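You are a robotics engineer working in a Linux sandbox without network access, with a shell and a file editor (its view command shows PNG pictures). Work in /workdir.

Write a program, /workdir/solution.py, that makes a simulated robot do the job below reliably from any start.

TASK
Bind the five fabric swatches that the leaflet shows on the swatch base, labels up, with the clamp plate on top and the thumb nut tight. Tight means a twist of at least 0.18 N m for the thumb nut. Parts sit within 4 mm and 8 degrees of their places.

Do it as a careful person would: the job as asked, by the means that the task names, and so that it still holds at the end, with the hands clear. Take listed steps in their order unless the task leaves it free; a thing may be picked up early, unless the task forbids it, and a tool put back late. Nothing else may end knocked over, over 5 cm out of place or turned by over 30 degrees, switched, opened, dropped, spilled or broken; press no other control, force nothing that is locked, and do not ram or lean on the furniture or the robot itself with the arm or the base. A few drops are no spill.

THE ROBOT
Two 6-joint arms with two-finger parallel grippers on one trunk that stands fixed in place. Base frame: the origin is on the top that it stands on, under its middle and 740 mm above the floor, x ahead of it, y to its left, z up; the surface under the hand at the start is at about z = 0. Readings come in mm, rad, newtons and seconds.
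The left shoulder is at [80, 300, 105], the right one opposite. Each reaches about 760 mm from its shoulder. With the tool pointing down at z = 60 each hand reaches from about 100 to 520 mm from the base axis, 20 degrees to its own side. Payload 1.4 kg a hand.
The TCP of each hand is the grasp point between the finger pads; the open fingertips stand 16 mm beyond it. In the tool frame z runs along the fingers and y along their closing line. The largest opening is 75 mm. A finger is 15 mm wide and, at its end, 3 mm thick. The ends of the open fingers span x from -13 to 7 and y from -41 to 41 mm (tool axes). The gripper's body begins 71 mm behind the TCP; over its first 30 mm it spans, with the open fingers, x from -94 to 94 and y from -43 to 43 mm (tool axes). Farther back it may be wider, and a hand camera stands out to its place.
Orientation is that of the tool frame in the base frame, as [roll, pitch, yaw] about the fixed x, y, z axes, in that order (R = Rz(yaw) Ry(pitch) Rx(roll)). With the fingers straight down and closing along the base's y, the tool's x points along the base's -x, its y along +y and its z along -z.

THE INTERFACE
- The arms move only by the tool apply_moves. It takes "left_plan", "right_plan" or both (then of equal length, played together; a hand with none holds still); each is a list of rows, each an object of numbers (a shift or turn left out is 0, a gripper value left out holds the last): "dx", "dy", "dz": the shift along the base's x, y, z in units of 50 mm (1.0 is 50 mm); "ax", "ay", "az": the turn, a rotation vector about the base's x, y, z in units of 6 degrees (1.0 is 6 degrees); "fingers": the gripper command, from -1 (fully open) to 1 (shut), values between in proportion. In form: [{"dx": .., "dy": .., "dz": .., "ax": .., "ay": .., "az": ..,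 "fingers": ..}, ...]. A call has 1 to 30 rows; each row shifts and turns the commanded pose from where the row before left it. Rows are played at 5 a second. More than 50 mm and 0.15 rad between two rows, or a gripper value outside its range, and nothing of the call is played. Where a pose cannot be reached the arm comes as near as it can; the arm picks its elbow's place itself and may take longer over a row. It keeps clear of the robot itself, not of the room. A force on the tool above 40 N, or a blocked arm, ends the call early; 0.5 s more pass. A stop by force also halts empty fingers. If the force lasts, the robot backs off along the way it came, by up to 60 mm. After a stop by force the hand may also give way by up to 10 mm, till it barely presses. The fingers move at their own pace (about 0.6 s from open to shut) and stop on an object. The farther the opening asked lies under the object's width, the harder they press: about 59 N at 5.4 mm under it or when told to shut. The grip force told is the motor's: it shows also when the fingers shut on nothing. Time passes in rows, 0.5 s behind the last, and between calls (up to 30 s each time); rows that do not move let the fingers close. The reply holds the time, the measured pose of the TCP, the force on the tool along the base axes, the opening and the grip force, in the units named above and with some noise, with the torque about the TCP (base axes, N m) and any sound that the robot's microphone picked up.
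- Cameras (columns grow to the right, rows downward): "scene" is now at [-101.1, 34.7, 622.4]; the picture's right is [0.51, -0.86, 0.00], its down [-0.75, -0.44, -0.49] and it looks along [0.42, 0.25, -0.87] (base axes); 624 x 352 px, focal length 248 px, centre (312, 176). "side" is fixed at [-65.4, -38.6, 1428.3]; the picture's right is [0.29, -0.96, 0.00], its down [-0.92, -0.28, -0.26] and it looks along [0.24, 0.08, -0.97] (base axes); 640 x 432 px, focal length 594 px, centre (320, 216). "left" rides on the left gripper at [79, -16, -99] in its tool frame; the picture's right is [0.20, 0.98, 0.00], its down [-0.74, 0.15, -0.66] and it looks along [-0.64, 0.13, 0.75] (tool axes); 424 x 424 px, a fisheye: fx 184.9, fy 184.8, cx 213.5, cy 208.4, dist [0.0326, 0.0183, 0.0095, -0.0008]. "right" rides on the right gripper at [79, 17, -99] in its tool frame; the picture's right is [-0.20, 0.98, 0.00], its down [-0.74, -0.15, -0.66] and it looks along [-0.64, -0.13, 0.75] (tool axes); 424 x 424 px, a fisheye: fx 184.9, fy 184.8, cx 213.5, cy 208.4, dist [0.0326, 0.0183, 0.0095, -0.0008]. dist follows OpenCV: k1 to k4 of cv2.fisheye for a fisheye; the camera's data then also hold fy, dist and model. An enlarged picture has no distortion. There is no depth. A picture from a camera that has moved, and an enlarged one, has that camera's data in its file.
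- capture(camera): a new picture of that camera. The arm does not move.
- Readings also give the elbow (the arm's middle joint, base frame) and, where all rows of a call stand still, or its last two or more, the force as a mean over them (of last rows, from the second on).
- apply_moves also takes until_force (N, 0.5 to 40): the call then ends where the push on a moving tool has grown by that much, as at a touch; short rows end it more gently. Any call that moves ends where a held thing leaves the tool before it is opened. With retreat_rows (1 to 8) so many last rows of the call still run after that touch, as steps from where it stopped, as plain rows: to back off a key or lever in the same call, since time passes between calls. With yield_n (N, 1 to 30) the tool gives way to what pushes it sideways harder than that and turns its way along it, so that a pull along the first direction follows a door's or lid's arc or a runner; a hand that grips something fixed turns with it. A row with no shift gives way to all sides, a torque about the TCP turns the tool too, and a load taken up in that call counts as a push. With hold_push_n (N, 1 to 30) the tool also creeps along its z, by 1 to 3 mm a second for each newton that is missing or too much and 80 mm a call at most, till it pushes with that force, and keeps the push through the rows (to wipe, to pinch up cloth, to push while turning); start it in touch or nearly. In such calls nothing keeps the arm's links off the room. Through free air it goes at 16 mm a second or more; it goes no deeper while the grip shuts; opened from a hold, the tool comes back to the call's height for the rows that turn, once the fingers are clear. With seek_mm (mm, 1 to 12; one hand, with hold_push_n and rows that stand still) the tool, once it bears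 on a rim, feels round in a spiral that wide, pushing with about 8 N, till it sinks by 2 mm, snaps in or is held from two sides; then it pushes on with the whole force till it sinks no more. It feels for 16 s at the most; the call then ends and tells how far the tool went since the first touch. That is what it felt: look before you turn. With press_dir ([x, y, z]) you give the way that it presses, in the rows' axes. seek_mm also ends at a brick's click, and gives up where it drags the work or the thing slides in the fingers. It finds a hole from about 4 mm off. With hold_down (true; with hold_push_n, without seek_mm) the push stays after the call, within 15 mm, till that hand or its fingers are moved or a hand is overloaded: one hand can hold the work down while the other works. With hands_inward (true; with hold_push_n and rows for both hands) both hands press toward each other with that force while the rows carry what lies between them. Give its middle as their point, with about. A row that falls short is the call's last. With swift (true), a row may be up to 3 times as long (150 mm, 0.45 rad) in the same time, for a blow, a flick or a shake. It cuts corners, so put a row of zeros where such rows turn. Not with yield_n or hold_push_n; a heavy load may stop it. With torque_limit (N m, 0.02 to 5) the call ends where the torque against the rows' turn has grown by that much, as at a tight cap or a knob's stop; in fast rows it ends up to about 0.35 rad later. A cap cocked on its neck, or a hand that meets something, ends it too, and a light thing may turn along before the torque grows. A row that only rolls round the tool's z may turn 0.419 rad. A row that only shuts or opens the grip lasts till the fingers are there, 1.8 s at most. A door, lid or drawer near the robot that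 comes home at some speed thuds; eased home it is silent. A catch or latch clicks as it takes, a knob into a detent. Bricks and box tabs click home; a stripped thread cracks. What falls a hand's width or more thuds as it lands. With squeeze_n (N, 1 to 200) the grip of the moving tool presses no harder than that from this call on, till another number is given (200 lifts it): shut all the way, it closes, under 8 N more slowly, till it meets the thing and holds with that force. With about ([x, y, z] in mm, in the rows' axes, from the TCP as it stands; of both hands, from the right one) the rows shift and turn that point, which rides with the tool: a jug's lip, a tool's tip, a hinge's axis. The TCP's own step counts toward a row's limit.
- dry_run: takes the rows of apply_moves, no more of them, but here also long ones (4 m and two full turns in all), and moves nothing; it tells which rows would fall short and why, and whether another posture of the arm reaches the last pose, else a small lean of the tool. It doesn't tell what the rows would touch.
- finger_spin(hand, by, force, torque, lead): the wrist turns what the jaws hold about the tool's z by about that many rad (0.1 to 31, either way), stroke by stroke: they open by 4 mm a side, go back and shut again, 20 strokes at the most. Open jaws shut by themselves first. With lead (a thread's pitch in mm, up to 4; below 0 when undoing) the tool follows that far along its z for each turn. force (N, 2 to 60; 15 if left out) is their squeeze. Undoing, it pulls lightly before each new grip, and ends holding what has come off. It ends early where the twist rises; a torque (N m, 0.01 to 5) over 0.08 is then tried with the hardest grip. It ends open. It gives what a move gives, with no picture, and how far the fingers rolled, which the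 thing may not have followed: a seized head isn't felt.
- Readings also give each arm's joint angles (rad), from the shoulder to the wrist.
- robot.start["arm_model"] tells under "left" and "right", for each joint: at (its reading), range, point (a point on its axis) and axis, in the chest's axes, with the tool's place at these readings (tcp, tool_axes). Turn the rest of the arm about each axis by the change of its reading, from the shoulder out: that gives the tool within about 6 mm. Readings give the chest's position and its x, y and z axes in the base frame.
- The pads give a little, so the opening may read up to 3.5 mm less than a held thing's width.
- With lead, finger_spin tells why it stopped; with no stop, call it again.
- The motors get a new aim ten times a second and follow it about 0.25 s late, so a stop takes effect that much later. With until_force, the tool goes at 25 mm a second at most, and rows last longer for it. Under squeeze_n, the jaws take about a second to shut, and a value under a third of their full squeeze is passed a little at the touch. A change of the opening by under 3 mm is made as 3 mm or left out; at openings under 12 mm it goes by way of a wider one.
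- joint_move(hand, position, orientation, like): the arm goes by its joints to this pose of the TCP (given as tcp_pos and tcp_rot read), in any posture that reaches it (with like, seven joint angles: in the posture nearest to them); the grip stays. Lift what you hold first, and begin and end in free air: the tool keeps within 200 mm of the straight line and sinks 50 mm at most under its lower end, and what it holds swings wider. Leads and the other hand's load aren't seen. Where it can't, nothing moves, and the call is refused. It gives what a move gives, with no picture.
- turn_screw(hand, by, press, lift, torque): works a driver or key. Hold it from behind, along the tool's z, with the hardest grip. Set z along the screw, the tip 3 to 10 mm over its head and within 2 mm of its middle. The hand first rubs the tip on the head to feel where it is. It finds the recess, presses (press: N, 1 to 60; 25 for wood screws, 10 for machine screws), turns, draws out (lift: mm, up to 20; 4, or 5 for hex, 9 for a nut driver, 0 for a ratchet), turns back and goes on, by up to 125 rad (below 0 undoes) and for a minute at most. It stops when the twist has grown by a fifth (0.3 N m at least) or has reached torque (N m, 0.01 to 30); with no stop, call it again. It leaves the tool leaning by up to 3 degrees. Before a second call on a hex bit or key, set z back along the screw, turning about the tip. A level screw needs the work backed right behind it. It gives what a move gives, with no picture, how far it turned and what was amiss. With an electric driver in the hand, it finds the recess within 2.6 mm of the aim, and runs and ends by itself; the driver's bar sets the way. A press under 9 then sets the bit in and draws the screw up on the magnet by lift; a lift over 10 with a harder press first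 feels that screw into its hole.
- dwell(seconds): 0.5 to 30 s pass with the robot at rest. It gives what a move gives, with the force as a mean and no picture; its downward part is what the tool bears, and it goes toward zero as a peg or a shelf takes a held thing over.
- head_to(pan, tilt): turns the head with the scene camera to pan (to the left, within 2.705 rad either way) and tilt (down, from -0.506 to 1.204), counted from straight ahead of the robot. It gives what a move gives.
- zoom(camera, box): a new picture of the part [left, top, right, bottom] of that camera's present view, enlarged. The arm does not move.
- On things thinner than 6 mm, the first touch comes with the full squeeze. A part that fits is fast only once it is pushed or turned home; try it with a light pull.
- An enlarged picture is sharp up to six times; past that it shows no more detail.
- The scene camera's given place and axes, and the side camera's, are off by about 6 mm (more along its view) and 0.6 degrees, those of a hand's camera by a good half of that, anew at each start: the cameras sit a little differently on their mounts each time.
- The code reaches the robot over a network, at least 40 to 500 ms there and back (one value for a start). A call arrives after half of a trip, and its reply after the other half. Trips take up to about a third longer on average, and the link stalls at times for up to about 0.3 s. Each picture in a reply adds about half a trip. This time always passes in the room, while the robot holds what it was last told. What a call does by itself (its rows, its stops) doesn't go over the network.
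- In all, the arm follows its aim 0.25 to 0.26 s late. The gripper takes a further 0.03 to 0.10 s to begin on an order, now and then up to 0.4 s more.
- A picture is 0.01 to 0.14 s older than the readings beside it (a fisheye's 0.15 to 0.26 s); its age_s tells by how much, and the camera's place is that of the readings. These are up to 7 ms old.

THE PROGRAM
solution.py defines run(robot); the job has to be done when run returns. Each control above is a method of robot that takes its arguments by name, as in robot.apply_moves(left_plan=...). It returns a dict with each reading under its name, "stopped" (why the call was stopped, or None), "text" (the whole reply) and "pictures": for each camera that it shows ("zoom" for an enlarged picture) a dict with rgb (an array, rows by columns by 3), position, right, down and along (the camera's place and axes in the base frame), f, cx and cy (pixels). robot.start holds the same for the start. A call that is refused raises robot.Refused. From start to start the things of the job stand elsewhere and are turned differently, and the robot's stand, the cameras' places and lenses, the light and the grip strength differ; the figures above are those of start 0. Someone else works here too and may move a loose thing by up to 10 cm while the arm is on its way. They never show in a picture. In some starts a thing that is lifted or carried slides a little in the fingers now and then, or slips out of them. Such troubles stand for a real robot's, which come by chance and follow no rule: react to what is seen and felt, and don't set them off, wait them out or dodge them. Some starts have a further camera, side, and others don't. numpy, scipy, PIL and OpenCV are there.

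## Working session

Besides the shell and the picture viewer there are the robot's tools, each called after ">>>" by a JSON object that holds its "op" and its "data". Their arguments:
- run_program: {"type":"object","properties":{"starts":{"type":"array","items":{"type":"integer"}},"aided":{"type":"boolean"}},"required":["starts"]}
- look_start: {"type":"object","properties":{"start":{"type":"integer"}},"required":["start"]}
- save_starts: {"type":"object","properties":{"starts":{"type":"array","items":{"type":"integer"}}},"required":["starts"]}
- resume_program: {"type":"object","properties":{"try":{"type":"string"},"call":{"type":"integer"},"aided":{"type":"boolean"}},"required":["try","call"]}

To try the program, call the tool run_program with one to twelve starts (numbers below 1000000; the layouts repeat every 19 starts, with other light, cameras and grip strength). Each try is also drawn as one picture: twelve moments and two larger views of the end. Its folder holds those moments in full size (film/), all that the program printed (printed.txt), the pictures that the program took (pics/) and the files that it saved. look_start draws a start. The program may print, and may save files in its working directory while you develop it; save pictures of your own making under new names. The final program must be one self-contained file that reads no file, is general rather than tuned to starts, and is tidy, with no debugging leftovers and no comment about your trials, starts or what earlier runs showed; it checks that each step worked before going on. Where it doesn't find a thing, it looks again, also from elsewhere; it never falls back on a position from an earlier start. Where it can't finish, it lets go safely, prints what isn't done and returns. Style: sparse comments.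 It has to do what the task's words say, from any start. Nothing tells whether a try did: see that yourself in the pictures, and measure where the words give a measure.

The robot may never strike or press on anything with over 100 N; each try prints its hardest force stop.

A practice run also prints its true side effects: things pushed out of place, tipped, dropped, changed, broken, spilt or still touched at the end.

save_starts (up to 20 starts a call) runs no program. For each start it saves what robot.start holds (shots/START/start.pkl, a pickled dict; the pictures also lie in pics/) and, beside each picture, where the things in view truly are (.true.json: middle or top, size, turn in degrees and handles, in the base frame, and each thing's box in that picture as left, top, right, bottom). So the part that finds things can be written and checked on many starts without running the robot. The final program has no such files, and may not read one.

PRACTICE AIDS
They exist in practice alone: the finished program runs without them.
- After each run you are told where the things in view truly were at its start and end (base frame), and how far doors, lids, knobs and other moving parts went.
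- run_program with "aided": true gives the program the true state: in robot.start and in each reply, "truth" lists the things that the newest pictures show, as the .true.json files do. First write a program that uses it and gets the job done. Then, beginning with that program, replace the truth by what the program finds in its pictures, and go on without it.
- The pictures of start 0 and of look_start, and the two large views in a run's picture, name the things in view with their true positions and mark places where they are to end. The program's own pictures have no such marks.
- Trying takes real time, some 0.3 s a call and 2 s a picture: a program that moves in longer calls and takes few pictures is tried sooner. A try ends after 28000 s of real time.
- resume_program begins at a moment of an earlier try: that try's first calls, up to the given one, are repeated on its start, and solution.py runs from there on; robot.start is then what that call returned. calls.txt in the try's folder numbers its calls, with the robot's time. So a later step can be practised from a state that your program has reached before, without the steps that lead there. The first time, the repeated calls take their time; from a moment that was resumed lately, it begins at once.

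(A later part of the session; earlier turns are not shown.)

>>> {"op": "run_program", "data": {"starts": [57,58,59,60,61,63,64,66,68,70,72,73]}}

```text
start 57: the program ran to its end; ended at 1076 s after 969 calls; force stops 0; side effects: none; picture: runs/047_start57/film.png
truly, at the start (base frame, mm): swatch base middle [400.0, 224.0, 44.0], turned -89.0 degrees; blue swatch middle [400.0, -116.0, 5.0], turned -95.0 degrees; green swatch middle [366.0, 333.0, 5.0], turned 92.0 degrees; orange swatch middle [348.0, 511.0, 5.0], turned -89.0 degrees; brown swatch middle [304.0, 94.0, 5.0], turned 64.0 degrees; cream swatch middle [372.0, 436.0, 5.0], turned 86.0 degrees; clamp plate middle [200.0, -188.0, 5.0], turned -13.0 degrees; thumb nut middle [90.0, 135.0, 7.0], turned 74.0 degrees; pink catalogue middle [404.0, -355.0, 9.0], turned -93.0 degrees; leaflet middle [650.0, 277.0, 133.0], turned -90.0 degrees; purple swatch middle [354.0, -20.0, 5.0], turned 90.0 degrees; grey swatch middle [354.0, 600.0, 5.0], turned 90.0 degrees
truly, at the end (base frame, mm): swatch base middle [327.0, 225.0, 44.0], turned -88.0 degrees; blue swatch middle [335.0, 225.0, 23.0], turned -88.0 degrees; green swatch middle [347.0, 225.0, 33.0], turned -88.0 degrees; orange swatch middle [359.0, 226.0, 43.0], turned -88.0 degrees; brown swatch middle [373.0, 226.0, 53.0], turned -87.0 degrees; cream swatch middle [384.0, 227.0, 63.0], turned -88.0 degrees; clamp plate middle [405.0, 227.0, 73.0], turned 93.0 degrees; thumb nut middle [419.0, 229.0, 85.0], turned -141.0 degrees; grey swatch middle [354.0, 600.0, 5.0], turned 90.0 degrees; pink catalogue middle [404.0, -355.0, 9.0], turned -93.0 degrees; brown catalogue middle [414.0, 755.0, 9.0], turned -86.0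 degrees
Done: the swatches are bound and the nut is tight.
END 7 calls 969 pecks 10 3 real 1232 MB 288 drops 3 T 0

start 58: the program ran to its end; ended at 1402 s after 1327 calls; force stops 0; side effects: none; picture: runs/047_start58/film.png
truly, at the start (base frame, mm): swatch base middle [392.0, 166.0, 44.0], turned -98.0 degrees; blue swatch middle [330.0, -156.0, 5.0], turned -91.0 degrees; green swatch middle [345.0, 281.0, 5.0], turned 85.0 degrees; orange swatch middle [322.0, 467.0, 5.0], turned -84.0 degrees; brown swatch middle [311.0, 39.0, 5.0], turned 75.0 degrees; cream swatch middle [334.0, 368.0, 5.0], turned -94.0 degrees; clamp plate middle [363.0, -270.0, 5.0], turned 83.0 degrees; thumb nut middle [217.0, -285.0, 7.0], turned -3.0 degrees; pink catalogue middle [404.0, -405.0, 9.0], turned -93.0 degrees; purple swatch middle [354.0, -70.0, 5.0], turned 90.0 degrees; grey swatch middle [354.0, 550.0, 5.0], turned 90.0 degrees; leaflet middle [665.0, 166.0, 133.0], turned -91.0 degrees; brown catalogue middle [414.0, 705.0, 9.0], turned -86.0 degrees
truly, at the end (base frame, mm): swatch base middle [322.0, 184.0, 44.0], turned -98.0 degrees; blue swatch middle [329.0, 180.0, 23.0], turned -95.0 degrees; green swatch middle [342.0, 179.0, 33.0], turned -96.0 degrees; orange swatch middle [355.0, 181.0, 43.0], turned -100.0 degrees; brown swatch middle [367.0, 178.0, 53.0], turned -98.0 degrees; cream swatch middle [380.0, 176.0, 63.0], turned -97.0 degrees; clamp plate middle [399.0, 174.0, 73.0], turned 82.0 degrees; thumb nut middle [414.0, 171.0, 85.0], turned -67.0 degrees; grey swatch middle [354.0, 550.0, 5.0], turned 90.0 degrees; pink catalogue middle [404.0, -405.0, 9.0], turned -93.0 degrees; brown catalogue middle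 [414.0, 705.0, 9.0], turned -86.0 degrees
Done: the swatches are bound and the nut is tight.
END 7 calls 1327 pecks 9 15 real 1577 MB 285 drops 5 T 4

start 59: the program ran to its end; ended at 1205 s after 809 calls; force stops 0; side effects: none; picture: runs/047_start59/film.png
truly, at the start (base frame, mm): swatch base middle [360.0, 34.0, 44.0], turned -93.0 degrees; blue swatch middle [389.0, -299.0, 5.0], turned -93.0 degrees; green swatch middle [275.0, 149.0, 5.0], turned -91.0 degrees; orange swatch middle [405.0, 357.0, 5.0], turned -95.0 degrees; brown swatch middle [363.0, -74.0, 5.0], turned -83.0 degrees; cream swatch middle [279.0, 253.0, 5.0], turned -86.0 degrees; clamp plate middle [104.0, -116.0, 5.0], turned 144.0 degrees; thumb nut middle [166.0, -332.0, 7.0], turned -179.0 degrees; purple swatch middle [354.0, -170.0, 5.0], turned 90.0 degrees; grey swatch middle [354.0, 450.0, 5.0], turned 90.0 degrees; pink catalogue middle [404.0, -505.0, 9.0], turned -93.0 degrees; brown catalogue middle [414.0, 605.0, 9.0], turned -86.0 degrees; leaflet middle [634.0, -22.0, 133.0], turned -81.0 degrees
truly, at the end (base frame, mm): swatch base middle [232.0, 48.0, 44.0], turned -94.0 degrees; blue swatch middle [240.0, 47.0, 23.0], turned -94.0 degrees; green swatch middle [252.0, 47.0, 33.0], turned -95.0 degrees; orange swatch middle [264.0, 45.0, 43.0], turned -94.0 degrees; brown swatch middle [277.0, 44.0, 53.0], turned -94.0 degrees; cream swatch middle [289.0, 44.0, 63.0], turned -95.0 degrees; clamp plate middle [310.0, 43.0, 73.0], turned -95.0 degrees; thumb nut middle [324.0, 41.0, 85.0], turned -3.0 degrees; grey swatch middle [354.0, 450.0, 5.0], turned 90.0 degrees; pink catalogue middle [404.0, -505.0, 9.0], turned -93.0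 degrees; brown catalogue middle [414.0, 605.0, 9.0], turned -86.0 degrees
Done: the swatches are bound and the nut is tight.
END 7 calls 809 pecks 9 9 real 1317 MB 288 drops 4 T 1

start 60: the program ran to its end; ended at 1188 s after 810 calls; force stops 0; side effects: none; picture: runs/047_start60/film.png
truly, at the start (base frame, mm): swatch base middle [399.0, 81.0, 44.0], turned -84.0 degrees; blue swatch middle [343.0, -194.0, 5.0], turned -91.0 degrees; green swatch middle [239.0, 209.0, 5.0], turned -74.0 degrees; orange swatch middle [387.0, 424.0, 5.0], turned -92.0 degrees; brown swatch middle [459.0, 200.0, 5.0], turned -101.0 degrees; cream swatch middle [385.0, 326.0, 5.0], turned -84.0 degrees; clamp plate middle [207.0, -334.0, 5.0], turned -70.0 degrees; thumb nut middle [494.0, -174.0, 7.0], turned -40.0 degrees; pink catalogue middle [404.0, -455.0, 9.0], turned -93.0 degrees; purple swatch middle [354.0, -120.0, 5.0], turned 90.0 degrees; grey swatch middle [354.0, 500.0, 5.0], turned 90.0 degrees; leaflet middle [656.0, 140.0, 133.0], turned -92.0 degrees; brown catalogue middle [414.0, 655.0, 9.0], turned -86.0 degrees
truly, at the end (base frame, mm): swatch base middle [282.0, 93.0, 44.0], turned -83.0 degrees; blue swatch middle [289.0, 94.0, 23.0], turned -83.0 degrees; green swatch middle [302.0, 95.0, 33.0], turned -82.0 degrees; orange swatch middle [314.0, 98.0, 43.0], turned -83.0 degrees; brown swatch middle [327.0, 99.0, 53.0], turned -83.0 degrees; cream swatch middle [339.0, 100.0, 63.0], turned -83.0 degrees; clamp plate middle [359.0, 104.0, 73.0], turned 97.0 degrees; thumb nut middle [374.0, 105.0, 85.0], turned 158.0 degrees; grey swatch middle [354.0, 500.0, 5.0], turned 90.0 degrees; pink catalogue middle [404.0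, -455.0, 9.0], turned -93.0 degrees; brown catalogue middle [414.0, 655.0, 9.0], turned -86.0 degrees
Done: the swatches are bound and the nut is tight.
END 7 calls 810 pecks 8 12 real 1241 MB 290 drops 3 T 1

start 61: the program ran to its end; ended at 873 s after 729 calls; force stops 0; side effects: none; picture: runs/047_start61/film.png
truly, at the start (base frame, mm): swatch base middle [265.0, 152.0, 44.0], turned -94.0 degrees; blue swatch middle [179.0, -141.0, 5.0], turned 14.0 degrees; green swatch middle [469.0, 316.0, 5.0], turned -170.0 degrees; orange swatch middle [372.0, 509.0, 5.0], turned -80.0 degrees; brown swatch middle [461.0, 126.0, 5.0], turned 168.0 degrees; cream swatch middle [306.0, 394.0, 5.0], turned -121.0 degrees; clamp plate middle [488.0, -99.0, 5.0], turned -15.0 degrees; thumb nut middle [218.0, 53.0, 7.0], turned 169.0 degrees; pink catalogue middle [404.0, -355.0, 9.0], turned -93.0 degrees; leaflet middle [650.0, 160.0, 133.0], turned -93.0 degrees; purple swatch middle [354.0, -20.0, 5.0], turned 90.0 degrees; grey swatch middle [354.0, 600.0, 5.0], turned 90.0 degrees
truly, at the end (base frame, mm): swatch base middle [268.0, 156.0, 44.0], turned -93.0 degrees; blue swatch middle [275.0, 156.0, 23.0], turned -93.0 degrees; green swatch middle [289.0, 155.0, 33.0], turned -93.0 degrees; orange swatch middle [301.0, 154.0, 43.0], turned -93.0 degrees; brown swatch middle [314.0, 153.0, 53.0], turned -92.0 degrees; cream swatch middle [326.0, 154.0, 63.0], turned -93.0 degrees; clamp plate middle [346.0, 152.0, 73.0], turned 87.0 degrees; thumb nut middle [361.0, 152.0, 85.0], turned 150.0 degrees; grey swatch middle [354.0, 600.0, 5.0], turned 90.0 degrees; pink catalogue middle [404.0, -355.0, 9.0], turned -93.0 degrees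; brown catalogue middle [414.0, 755.0, 9.0], turned -86.0 degrees
Done: the swatches are bound and the nut is tight.
END 7 calls 729 pecks 8 2 real 1037 MB 286 drops 5 T 2

start 63: the program ran to its end; ended at 1219 s after 820 calls; force stops 0; side effects: none; picture: runs/047_start63/film.png
truly, at the start (base frame, mm): swatch base middle [319.0, 173.0, 44.0], turned -87.0 degrees; blue swatch middle [481.0, -251.0, 5.0], turned -92.0 degrees; green swatch middle [385.0, 286.0, 5.0], turned -98.0 degrees; orange swatch middle [245.0, 473.0, 5.0], turned -91.0 degrees; brown swatch middle [255.0, 15.0, 5.0], turned 95.0 degrees; cream swatch middle [425.0, 396.0, 5.0], turned -97.0 degrees; clamp plate middle [447.0, -43.0, 5.0], turned -54.0 degrees; thumb nut middle [420.0, -125.0, 7.0], turned 9.0 degrees; pink catalogue middle [354.0, -405.0, 9.0], turned -93.0 degrees; leaflet middle [613.0, 146.0, 133.0], turned -89.0 degrees; purple swatch middle [304.0, -70.0, 5.0], turned 90.0 degrees; grey swatch middle [304.0, 550.0, 5.0], turned 90.0 degrees; brown catalogue middle [364.0, 705.0, 9.0], turned -86.0 degrees
truly, at the end (base frame, mm): swatch base middle [319.0, 173.0, 44.0], turned -87.0 degrees; blue swatch middle [325.0, 174.0, 23.0], turned -87.0 degrees; green swatch middle [338.0, 174.0, 33.0], turned -88.0 degrees; orange swatch middle [351.0, 174.0, 43.0], turned -86.0 degrees; brown swatch middle [363.0, 175.0, 53.0], turned -88.0 degrees; cream swatch middle [377.0, 176.0, 63.0], turned -86.0 degrees; clamp plate middle [395.0, 177.0, 73.0], turned 93.0 degrees; thumb nut middle [411.0, 177.0, 85.0], turned -46.0 degrees; grey swatch middle [304.0, 550.0, 5.0], turned 90.0 degrees; pink catalogue middle [354.0, -405.0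, 9.0], turned -93.0 degrees; brown catalogue middle [364.0, 705.0, 9.0], turned -86.0 degrees
Done: the swatches are bound and the nut is tight.
END 7 calls 820 pecks 14 18 real 1325 MB 288 drops 2 T 0

start 64: the program ran to its end; ended at 1171 s after 703 calls; force stops 0; side effects: none; picture: runs/047_start64/film.png
truly, at the start (base frame, mm): swatch base middle [368.0, 3.0, 44.0], turned -91.0 degrees; blue swatch middle [481.0, -178.0, 5.0], turned 179.0 degrees; green swatch middle [174.0, 176.0, 5.0], turned -158.0 degrees; orange swatch middle [354.0, 321.0, 5.0], turned -91.0 degrees; brown swatch middle [304.0, -120.0, 5.0], turned -99.0 degrees; cream swatch middle [425.0, 178.0, 5.0], turned -87.0 degrees; clamp plate middle [525.0, -383.0, 5.0], turned 57.0 degrees; thumb nut middle [361.0, -282.0, 7.0], turned -98.0 degrees; purple swatch middle [354.0, -220.0, 5.0], turned 90.0 degrees; grey swatch middle [354.0, 400.0, 5.0], turned 90.0 degrees; brown catalogue middle [414.0, 555.0, 9.0], turned -86.0 degrees; pink catalogue middle [404.0, -555.0, 9.0], turned -93.0 degrees; leaflet middle [649.0, 62.0, 133.0], turned -91.0 degrees
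truly, at the end (base frame, mm): swatch base middle [205.0, 0.0, 44.0], turned -82.0 degrees; blue swatch middle [212.0, 1.0, 23.0], turned -82.0 degrees; green swatch middle [226.0, 2.0, 33.0], turned -82.0 degrees; orange swatch middle [237.0, 5.0, 43.0], turned -82.0 degrees; brown swatch middle [250.0, 6.0, 53.0], turned 98.0 degrees; cream swatch middle [262.0, 8.0, 63.0], turned -81.0 degrees; clamp plate middle [281.0, 10.0, 73.0], turned 98.0 degrees; thumb nut middle [297.0, 13.0, 85.0], turned 104.0 degrees; grey swatch middle [354.0, 400.0, 5.0], turned 90.0 degrees; pink catalogue middle [404.0, -555.0, 9.0], turned -93.0 degrees; brown catalogue middle [414.0, 555.0, 9.0], turned -86.0 degrees; purple swatch middle [354.0, -220.0, 5.0], turned 90.0 degrees
Not done: the label of the brown swatch is not seen.
END 7 calls 703 pecks 8 15 real 1398 MB 288 drops 4 T 0

start 66: the program ran to its end; ended at 1056 s after 841 calls; force stops 0; side effects: none; picture: runs/047_start66/film.png
truly, at the start (base frame, mm): swatch base middle [343.0, -131.0, 44.0], turned -90.0 degrees; blue swatch middle [350.0, -417.0, 5.0], turned -91.0 degrees; green swatch middle [178.0, 39.0, 5.0], turned 9.0 degrees; orange swatch middle [343.0, 217.0, 5.0], turned -87.0 degrees; brown swatch middle [421.0, -240.0, 5.0], turned -90.0 degrees; cream swatch middle [374.0, 70.0, 5.0], turned -15.0 degrees; clamp plate middle [612.0, -404.0, 5.0], turned 50.0 degrees; thumb nut middle [121.0, -372.0, 7.0], turned -153.0 degrees; grey swatch middle [354.0, 300.0, 5.0], turned 90.0 degrees; purple swatch middle [354.0, -320.0, 5.0], turned 90.0 degrees; brown catalogue middle [414.0, 455.0, 9.0], turned -86.0 degrees; leaflet middle [632.0, -27.0, 133.0],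 turned -97.0 degrees; pink catalogue middle [404.0, -655.0, 9.0], turned -93.0 degrees
truly, at the end (base frame, mm): swatch base middle [301.0, -133.0, 44.0], turned -90.0 degrees; blue swatch middle [309.0, -133.0, 23.0], turned -90.0 degrees; green swatch middle [320.0, -133.0, 33.0], turned -90.0 degrees; orange swatch middle [334.0, -132.0, 43.0], turned -90.0 degrees; brown swatch middle [346.0, -132.0, 53.0], turned -90.0 degrees; cream swatch middle [358.0, -133.0, 63.0], turned -90.0 degrees; clamp plate middle [378.0, -133.0, 73.0], turned 90.0 degrees; thumb nut middle [393.0, -133.0, 85.0], turned -114.0 degrees; brown catalogue middle [414.0, 455.0, 9.0], turned -86.0 degrees; grey swatch middle [354.0, 300.0, 5.0], turned 90.0 degrees; pink catalogue middle [404.0, -655.0, 9.0], turned -93.0 degrees; purple swatch middle [354.0, -320.0, 5.0], turned 90.0 degrees
Done: the swatches are bound and the nut is tight.
END 7 calls 841 pecks 9 12 real 1164 MB 286 drops 3 T 1

start 68: the program ran to its end; ended at 1032 s after 899 calls; force stops 0; side effects: none; picture: runs/047_start68/film.png
truly, at the start (base frame, mm): swatch base middle [370.0, 115.0, 44.0], turned -91.0 degrees; blue swatch middle [510.0, -254.0, 5.0], turned -63.0 degrees; green swatch middle [270.0, 222.0, 5.0], turned -82.0 degrees; orange swatch middle [353.0, 417.0, 5.0], turned -88.0 degrees; brown swatch middle [356.0, -20.0, 5.0], turned -99.0 degrees; cream swatch middle [410.0, 331.0, 5.0], turned -90.0 degrees; clamp plate middle [334.0, -308.0, 5.0], turned -32.0 degrees; thumb nut middle [232.0, -228.0, 7.0], turned -37.0 degrees; pink catalogue middle [404.0, -455.0, 9.0], turned -93.0 degrees; purple swatch middle [354.0, -120.0, 5.0], turned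 90.0 degrees; grey swatch middle [354.0, 500.0, 5.0], turned 90.0 degrees; leaflet middle [634.0, 84.0, 133.0], turned -96.0 degrees; brown catalogue middle [414.0, 655.0, 9.0], turned -86.0 degrees
truly, at the end (base frame, mm): swatch base middle [287.0, 104.0, 44.0], turned -94.0 degrees; blue swatch middle [295.0, 104.0, 23.0], turned -94.0 degrees; green swatch middle [308.0, 103.0, 33.0], turned -94.0 degrees; orange swatch middle [320.0, 102.0, 43.0], turned -94.0 degrees; brown swatch middle [332.0, 101.0, 53.0], turned -94.0 degrees; cream swatch middle [345.0, 99.0, 63.0], turned -94.0 degrees; clamp plate middle [364.0, 98.0, 73.0], turned 86.0 degrees; thumb nut middle [380.0, 97.0, 85.0], turned 19.0 degrees; grey swatch middle [354.0, 500.0, 5.0], turned 90.0 degrees; pink catalogue middle [404.0, -455.0, 9.0], turned -93.0 degrees; brown catalogue middle [414.0, 655.0, 9.0], turned -86.0 degrees
Done: the swatches are bound and the nut is tight.
END 7 calls 899 pecks 8 7 real 1248 MB 286 drops 3 T 1

start 70: the program ran to its end; ended at 1036 s after 899 calls; force stops 0; side effects: none; picture: runs/047_start70/film.png
truly, at the start (base frame, mm): swatch base middle [364.0, 106.0, 44.0], turned -74.0 degrees; blue swatch middle [366.0, -199.0, 5.0], turned -94.0 degrees; green swatch middle [284.0, 248.0, 5.0], turned 90.0 degrees; orange swatch middle [365.0, 406.0, 5.0], turned -89.0 degrees; brown swatch middle [348.0, -37.0, 5.0], turned 98.0 degrees; cream swatch middle [486.0, 270.0, 5.0], turned -69.0 degrees; clamp plate middle [339.0, -296.0, 5.0], turned 121.0 degrees; thumb nut middle [188.0, -45.0, 7.0], turned -137.0 degrees; pink catalogue middle [404.0, -455.0, 9.0], turned -93.0 degrees; purple swatch middle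 [354.0, -120.0, 5.0], turned 90.0 degrees; grey swatch middle [354.0, 500.0, 5.0], turned 90.0 degrees; leaflet middle [619.0, -31.0, 133.0], turned -89.0 degrees; brown catalogue middle [414.0, 655.0, 9.0], turned -86.0 degrees
truly, at the end (base frame, mm): swatch base middle [315.0, 108.0, 44.0], turned -68.0 degrees; blue swatch middle [323.0, 110.0, 23.0], turned -68.0 degrees; green swatch middle [333.0, 114.0, 33.0], turned -68.0 degrees; orange swatch middle [346.0, 120.0, 43.0], turned -68.0 degrees; brown swatch middle [356.0, 125.0, 53.0], turned -69.0 degrees; cream swatch middle [369.0, 130.0, 63.0], turned -68.0 degrees; clamp plate middle [387.0, 136.0, 73.0], turned -68.0 degrees; thumb nut middle [401.0, 142.0, 85.0], turned -62.0 degrees; grey swatch middle [354.0, 500.0, 5.0], turned 90.0 degrees; pink catalogue middle [404.0, -455.0, 9.0], turned -93.0 degrees; brown catalogue middle [414.0, 655.0, 9.0], turned -86.0 degrees
Done: the swatches are bound and the nut is tight.
END 7 calls 899 pecks 9 2 real 1089 MB 286 drops 4 T 3

start 72: the program ran to its end; ended at 1223 s after 899 calls; force stops 0; side effects: none; picture: runs/047_start72/film.png
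truly, at the start (base frame, mm): swatch base middle [353.0, 191.0, 44.0], turned -81.0 degrees; blue swatch middle [390.0, -181.0, 5.0], turned -86.0 degrees; green swatch middle [334.0, 326.0, 5.0], turned -82.0 degrees; orange swatch middle [504.0, 483.0, 5.0], turned 87.0 degrees; brown swatch middle [213.0, 32.0, 5.0], turned -114.0 degrees; cream swatch middle [194.0, 470.0, 5.0], turned -100.0 degrees; clamp plate middle [555.0, -185.0, 5.0], turned 102.0 degrees; thumb nut middle [93.0, -21.0, 7.0], turned 175.0 degrees; pink catalogue middle [354.0, -405.0, 9.0], turned -93.0 degrees; leaflet middle [605.0, 189.0, 133.0], turned -90.0 degrees; purple swatch middle [304.0, -70.0, 5.0], turned 90.0 degrees; grey swatch middle [304.0, 550.0, 5.0], turned 90.0 degrees; brown catalogue middle [364.0, 705.0, 9.0], turned -86.0 degrees
truly, at the end (base frame, mm): swatch base middle [331.0, 189.0, 44.0], turned -81.0 degrees; blue swatch middle [338.0, 191.0, 23.0], turned -81.0 degrees; green swatch middle [351.0, 193.0, 33.0], turned -81.0 degrees; orange swatch middle [364.0, 194.0, 43.0], turned -81.0 degrees; brown swatch middle [375.0, 197.0, 53.0], turned -81.0 degrees; cream swatch middle [387.0, 199.0, 63.0], turned -80.0 degrees; clamp plate middle [407.0, 202.0, 73.0], turned -80.0 degrees; thumb nut middle [422.0, 204.0, 85.0], turned 55.0 degrees; grey swatch middle [304.0, 550.0, 5.0], turned 90.0 degrees; pink catalogue middle [354.0, -405.0, 9.0], turned -93.0 degrees; brown catalogue middle [364.0, 705.0, 9.0], turned -86.0 degrees
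Done: the swatches are bound and the nut is tight.
END 7 calls 899 pecks 8 3 real 1217 MB 290 drops 6 T 4

start 73: the program ran to its end; ended at 1131 s after 739 calls; force stops 0; side effects: none; picture: runs/047_start73/film.png
truly, at the start (base frame, mm): swatch base middle [389.0, -130.0, 44.0], turned -106.0 degrees; blue swatch middle [152.0, -548.0, 5.0], turned -142.0 degrees; green swatch middle [365.0, 24.0, 5.0], turned 97.0 degrees; orange swatch middle [437.0, 209.0, 5.0], turned -81.0 degrees; brown swatch middle [174.0, -212.0, 5.0], turned 25.0 degrees; cream swatch middle [275.0, 132.0, 5.0], turned -98.0 degrees; clamp plate middle [592.0, -387.0, 5.0], turned 71.0 degrees; thumb nut middle [331.0, -477.0, 7.0], turned -162.0 degrees; grey swatch middle [354.0, 300.0, 5.0], turned 90.0 degrees; purple swatch middle [354.0, -320.0, 5.0], turned 90.0 degrees; brown catalogue middle [414.0, 455.0, 9.0], turned -86.0 degrees; leaflet middle [658.0, -52.0, 133.0], turned -87.0 degrees; pink catalogue middle [404.0, -655.0, 9.0], turned -93.0 degrees
truly, at the end (base frame, mm): swatch base middle [338.0, -141.0, 44.0], turned -116.0 degrees; blue swatch middle [345.0, -145.0, 23.0], turned -116.0 degrees; green swatch middle [356.0, -151.0, 33.0], turned -115.0 degrees; orange swatch middle [368.0, -157.0, 43.0], turned -116.0 degrees; brown swatch middle [378.0, -161.0, 53.0], turned -117.0 degrees; cream swatch middle [390.0, -167.0, 63.0], turned -116.0 degrees; clamp plate middle [409.0, -175.0, 73.0], turned 63.0 degrees; thumb nut middle [421.0, -182.0, 85.0], turned 98.0 degrees; brown catalogue middle [414.0, 455.0, 9.0], turned -86.0 degrees; purple swatch middle [354.0, -320.0, 5.0], turned 90.0 degrees; pink catalogue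 middle [404.0, -655.0, 9.0], turned -93.0 degrees; grey swatch middle [354.0, 300.0, 5.0], turned 90.0 degrees
Done: the swatches are bound and the nut is tight.
END 7 calls 739 pecks 8 13 real 1243 MB 286 drops 4 T 1
```

```bash
cd /workdir; ls; ls src; wc -l src/*.py; ls runs | tail -20; ls runs/047_start64 runs/047_start64/film
```

```text
__pycache__
exp
pics
runs
shots
solution.py
src
start0
tmp
tools
a_geometry.py
b_things.py
c_world.py
d_find.py
e_body.py
f_plan.py
g_job.py
   259 src/a_geometry.py
   180 src/b_things.py
   396 src/c_world.py
   225 src/d_find.py
   128 src/e_body.py
   386 src/f_plan.py
   650 src/g_job.py
  2224 total
045_start45
045_start46
045_start48
045_start49
045_start50
045_start52
045_start55
046_start55
047_start57
047_start58
047_start59
047_start60
047_start61
047_start63
047_start64
047_start66
047_start68
047_start70
047_start72
047_start73
runs/047_start64:
calls.txt
events.txt
film
film.png
log.pkl
pics
printed.txt
raw.pkl
snap.pkl
solution.py

runs/047_start64/film:
00_0s.png
01_36s.png
02_96s.png
03_137s.png
04_194s.png
05_270s.png
06_416s.png
07_572s.png
08_704s.png
09_823s.png
10_1021s.png
11_1171s.png
```

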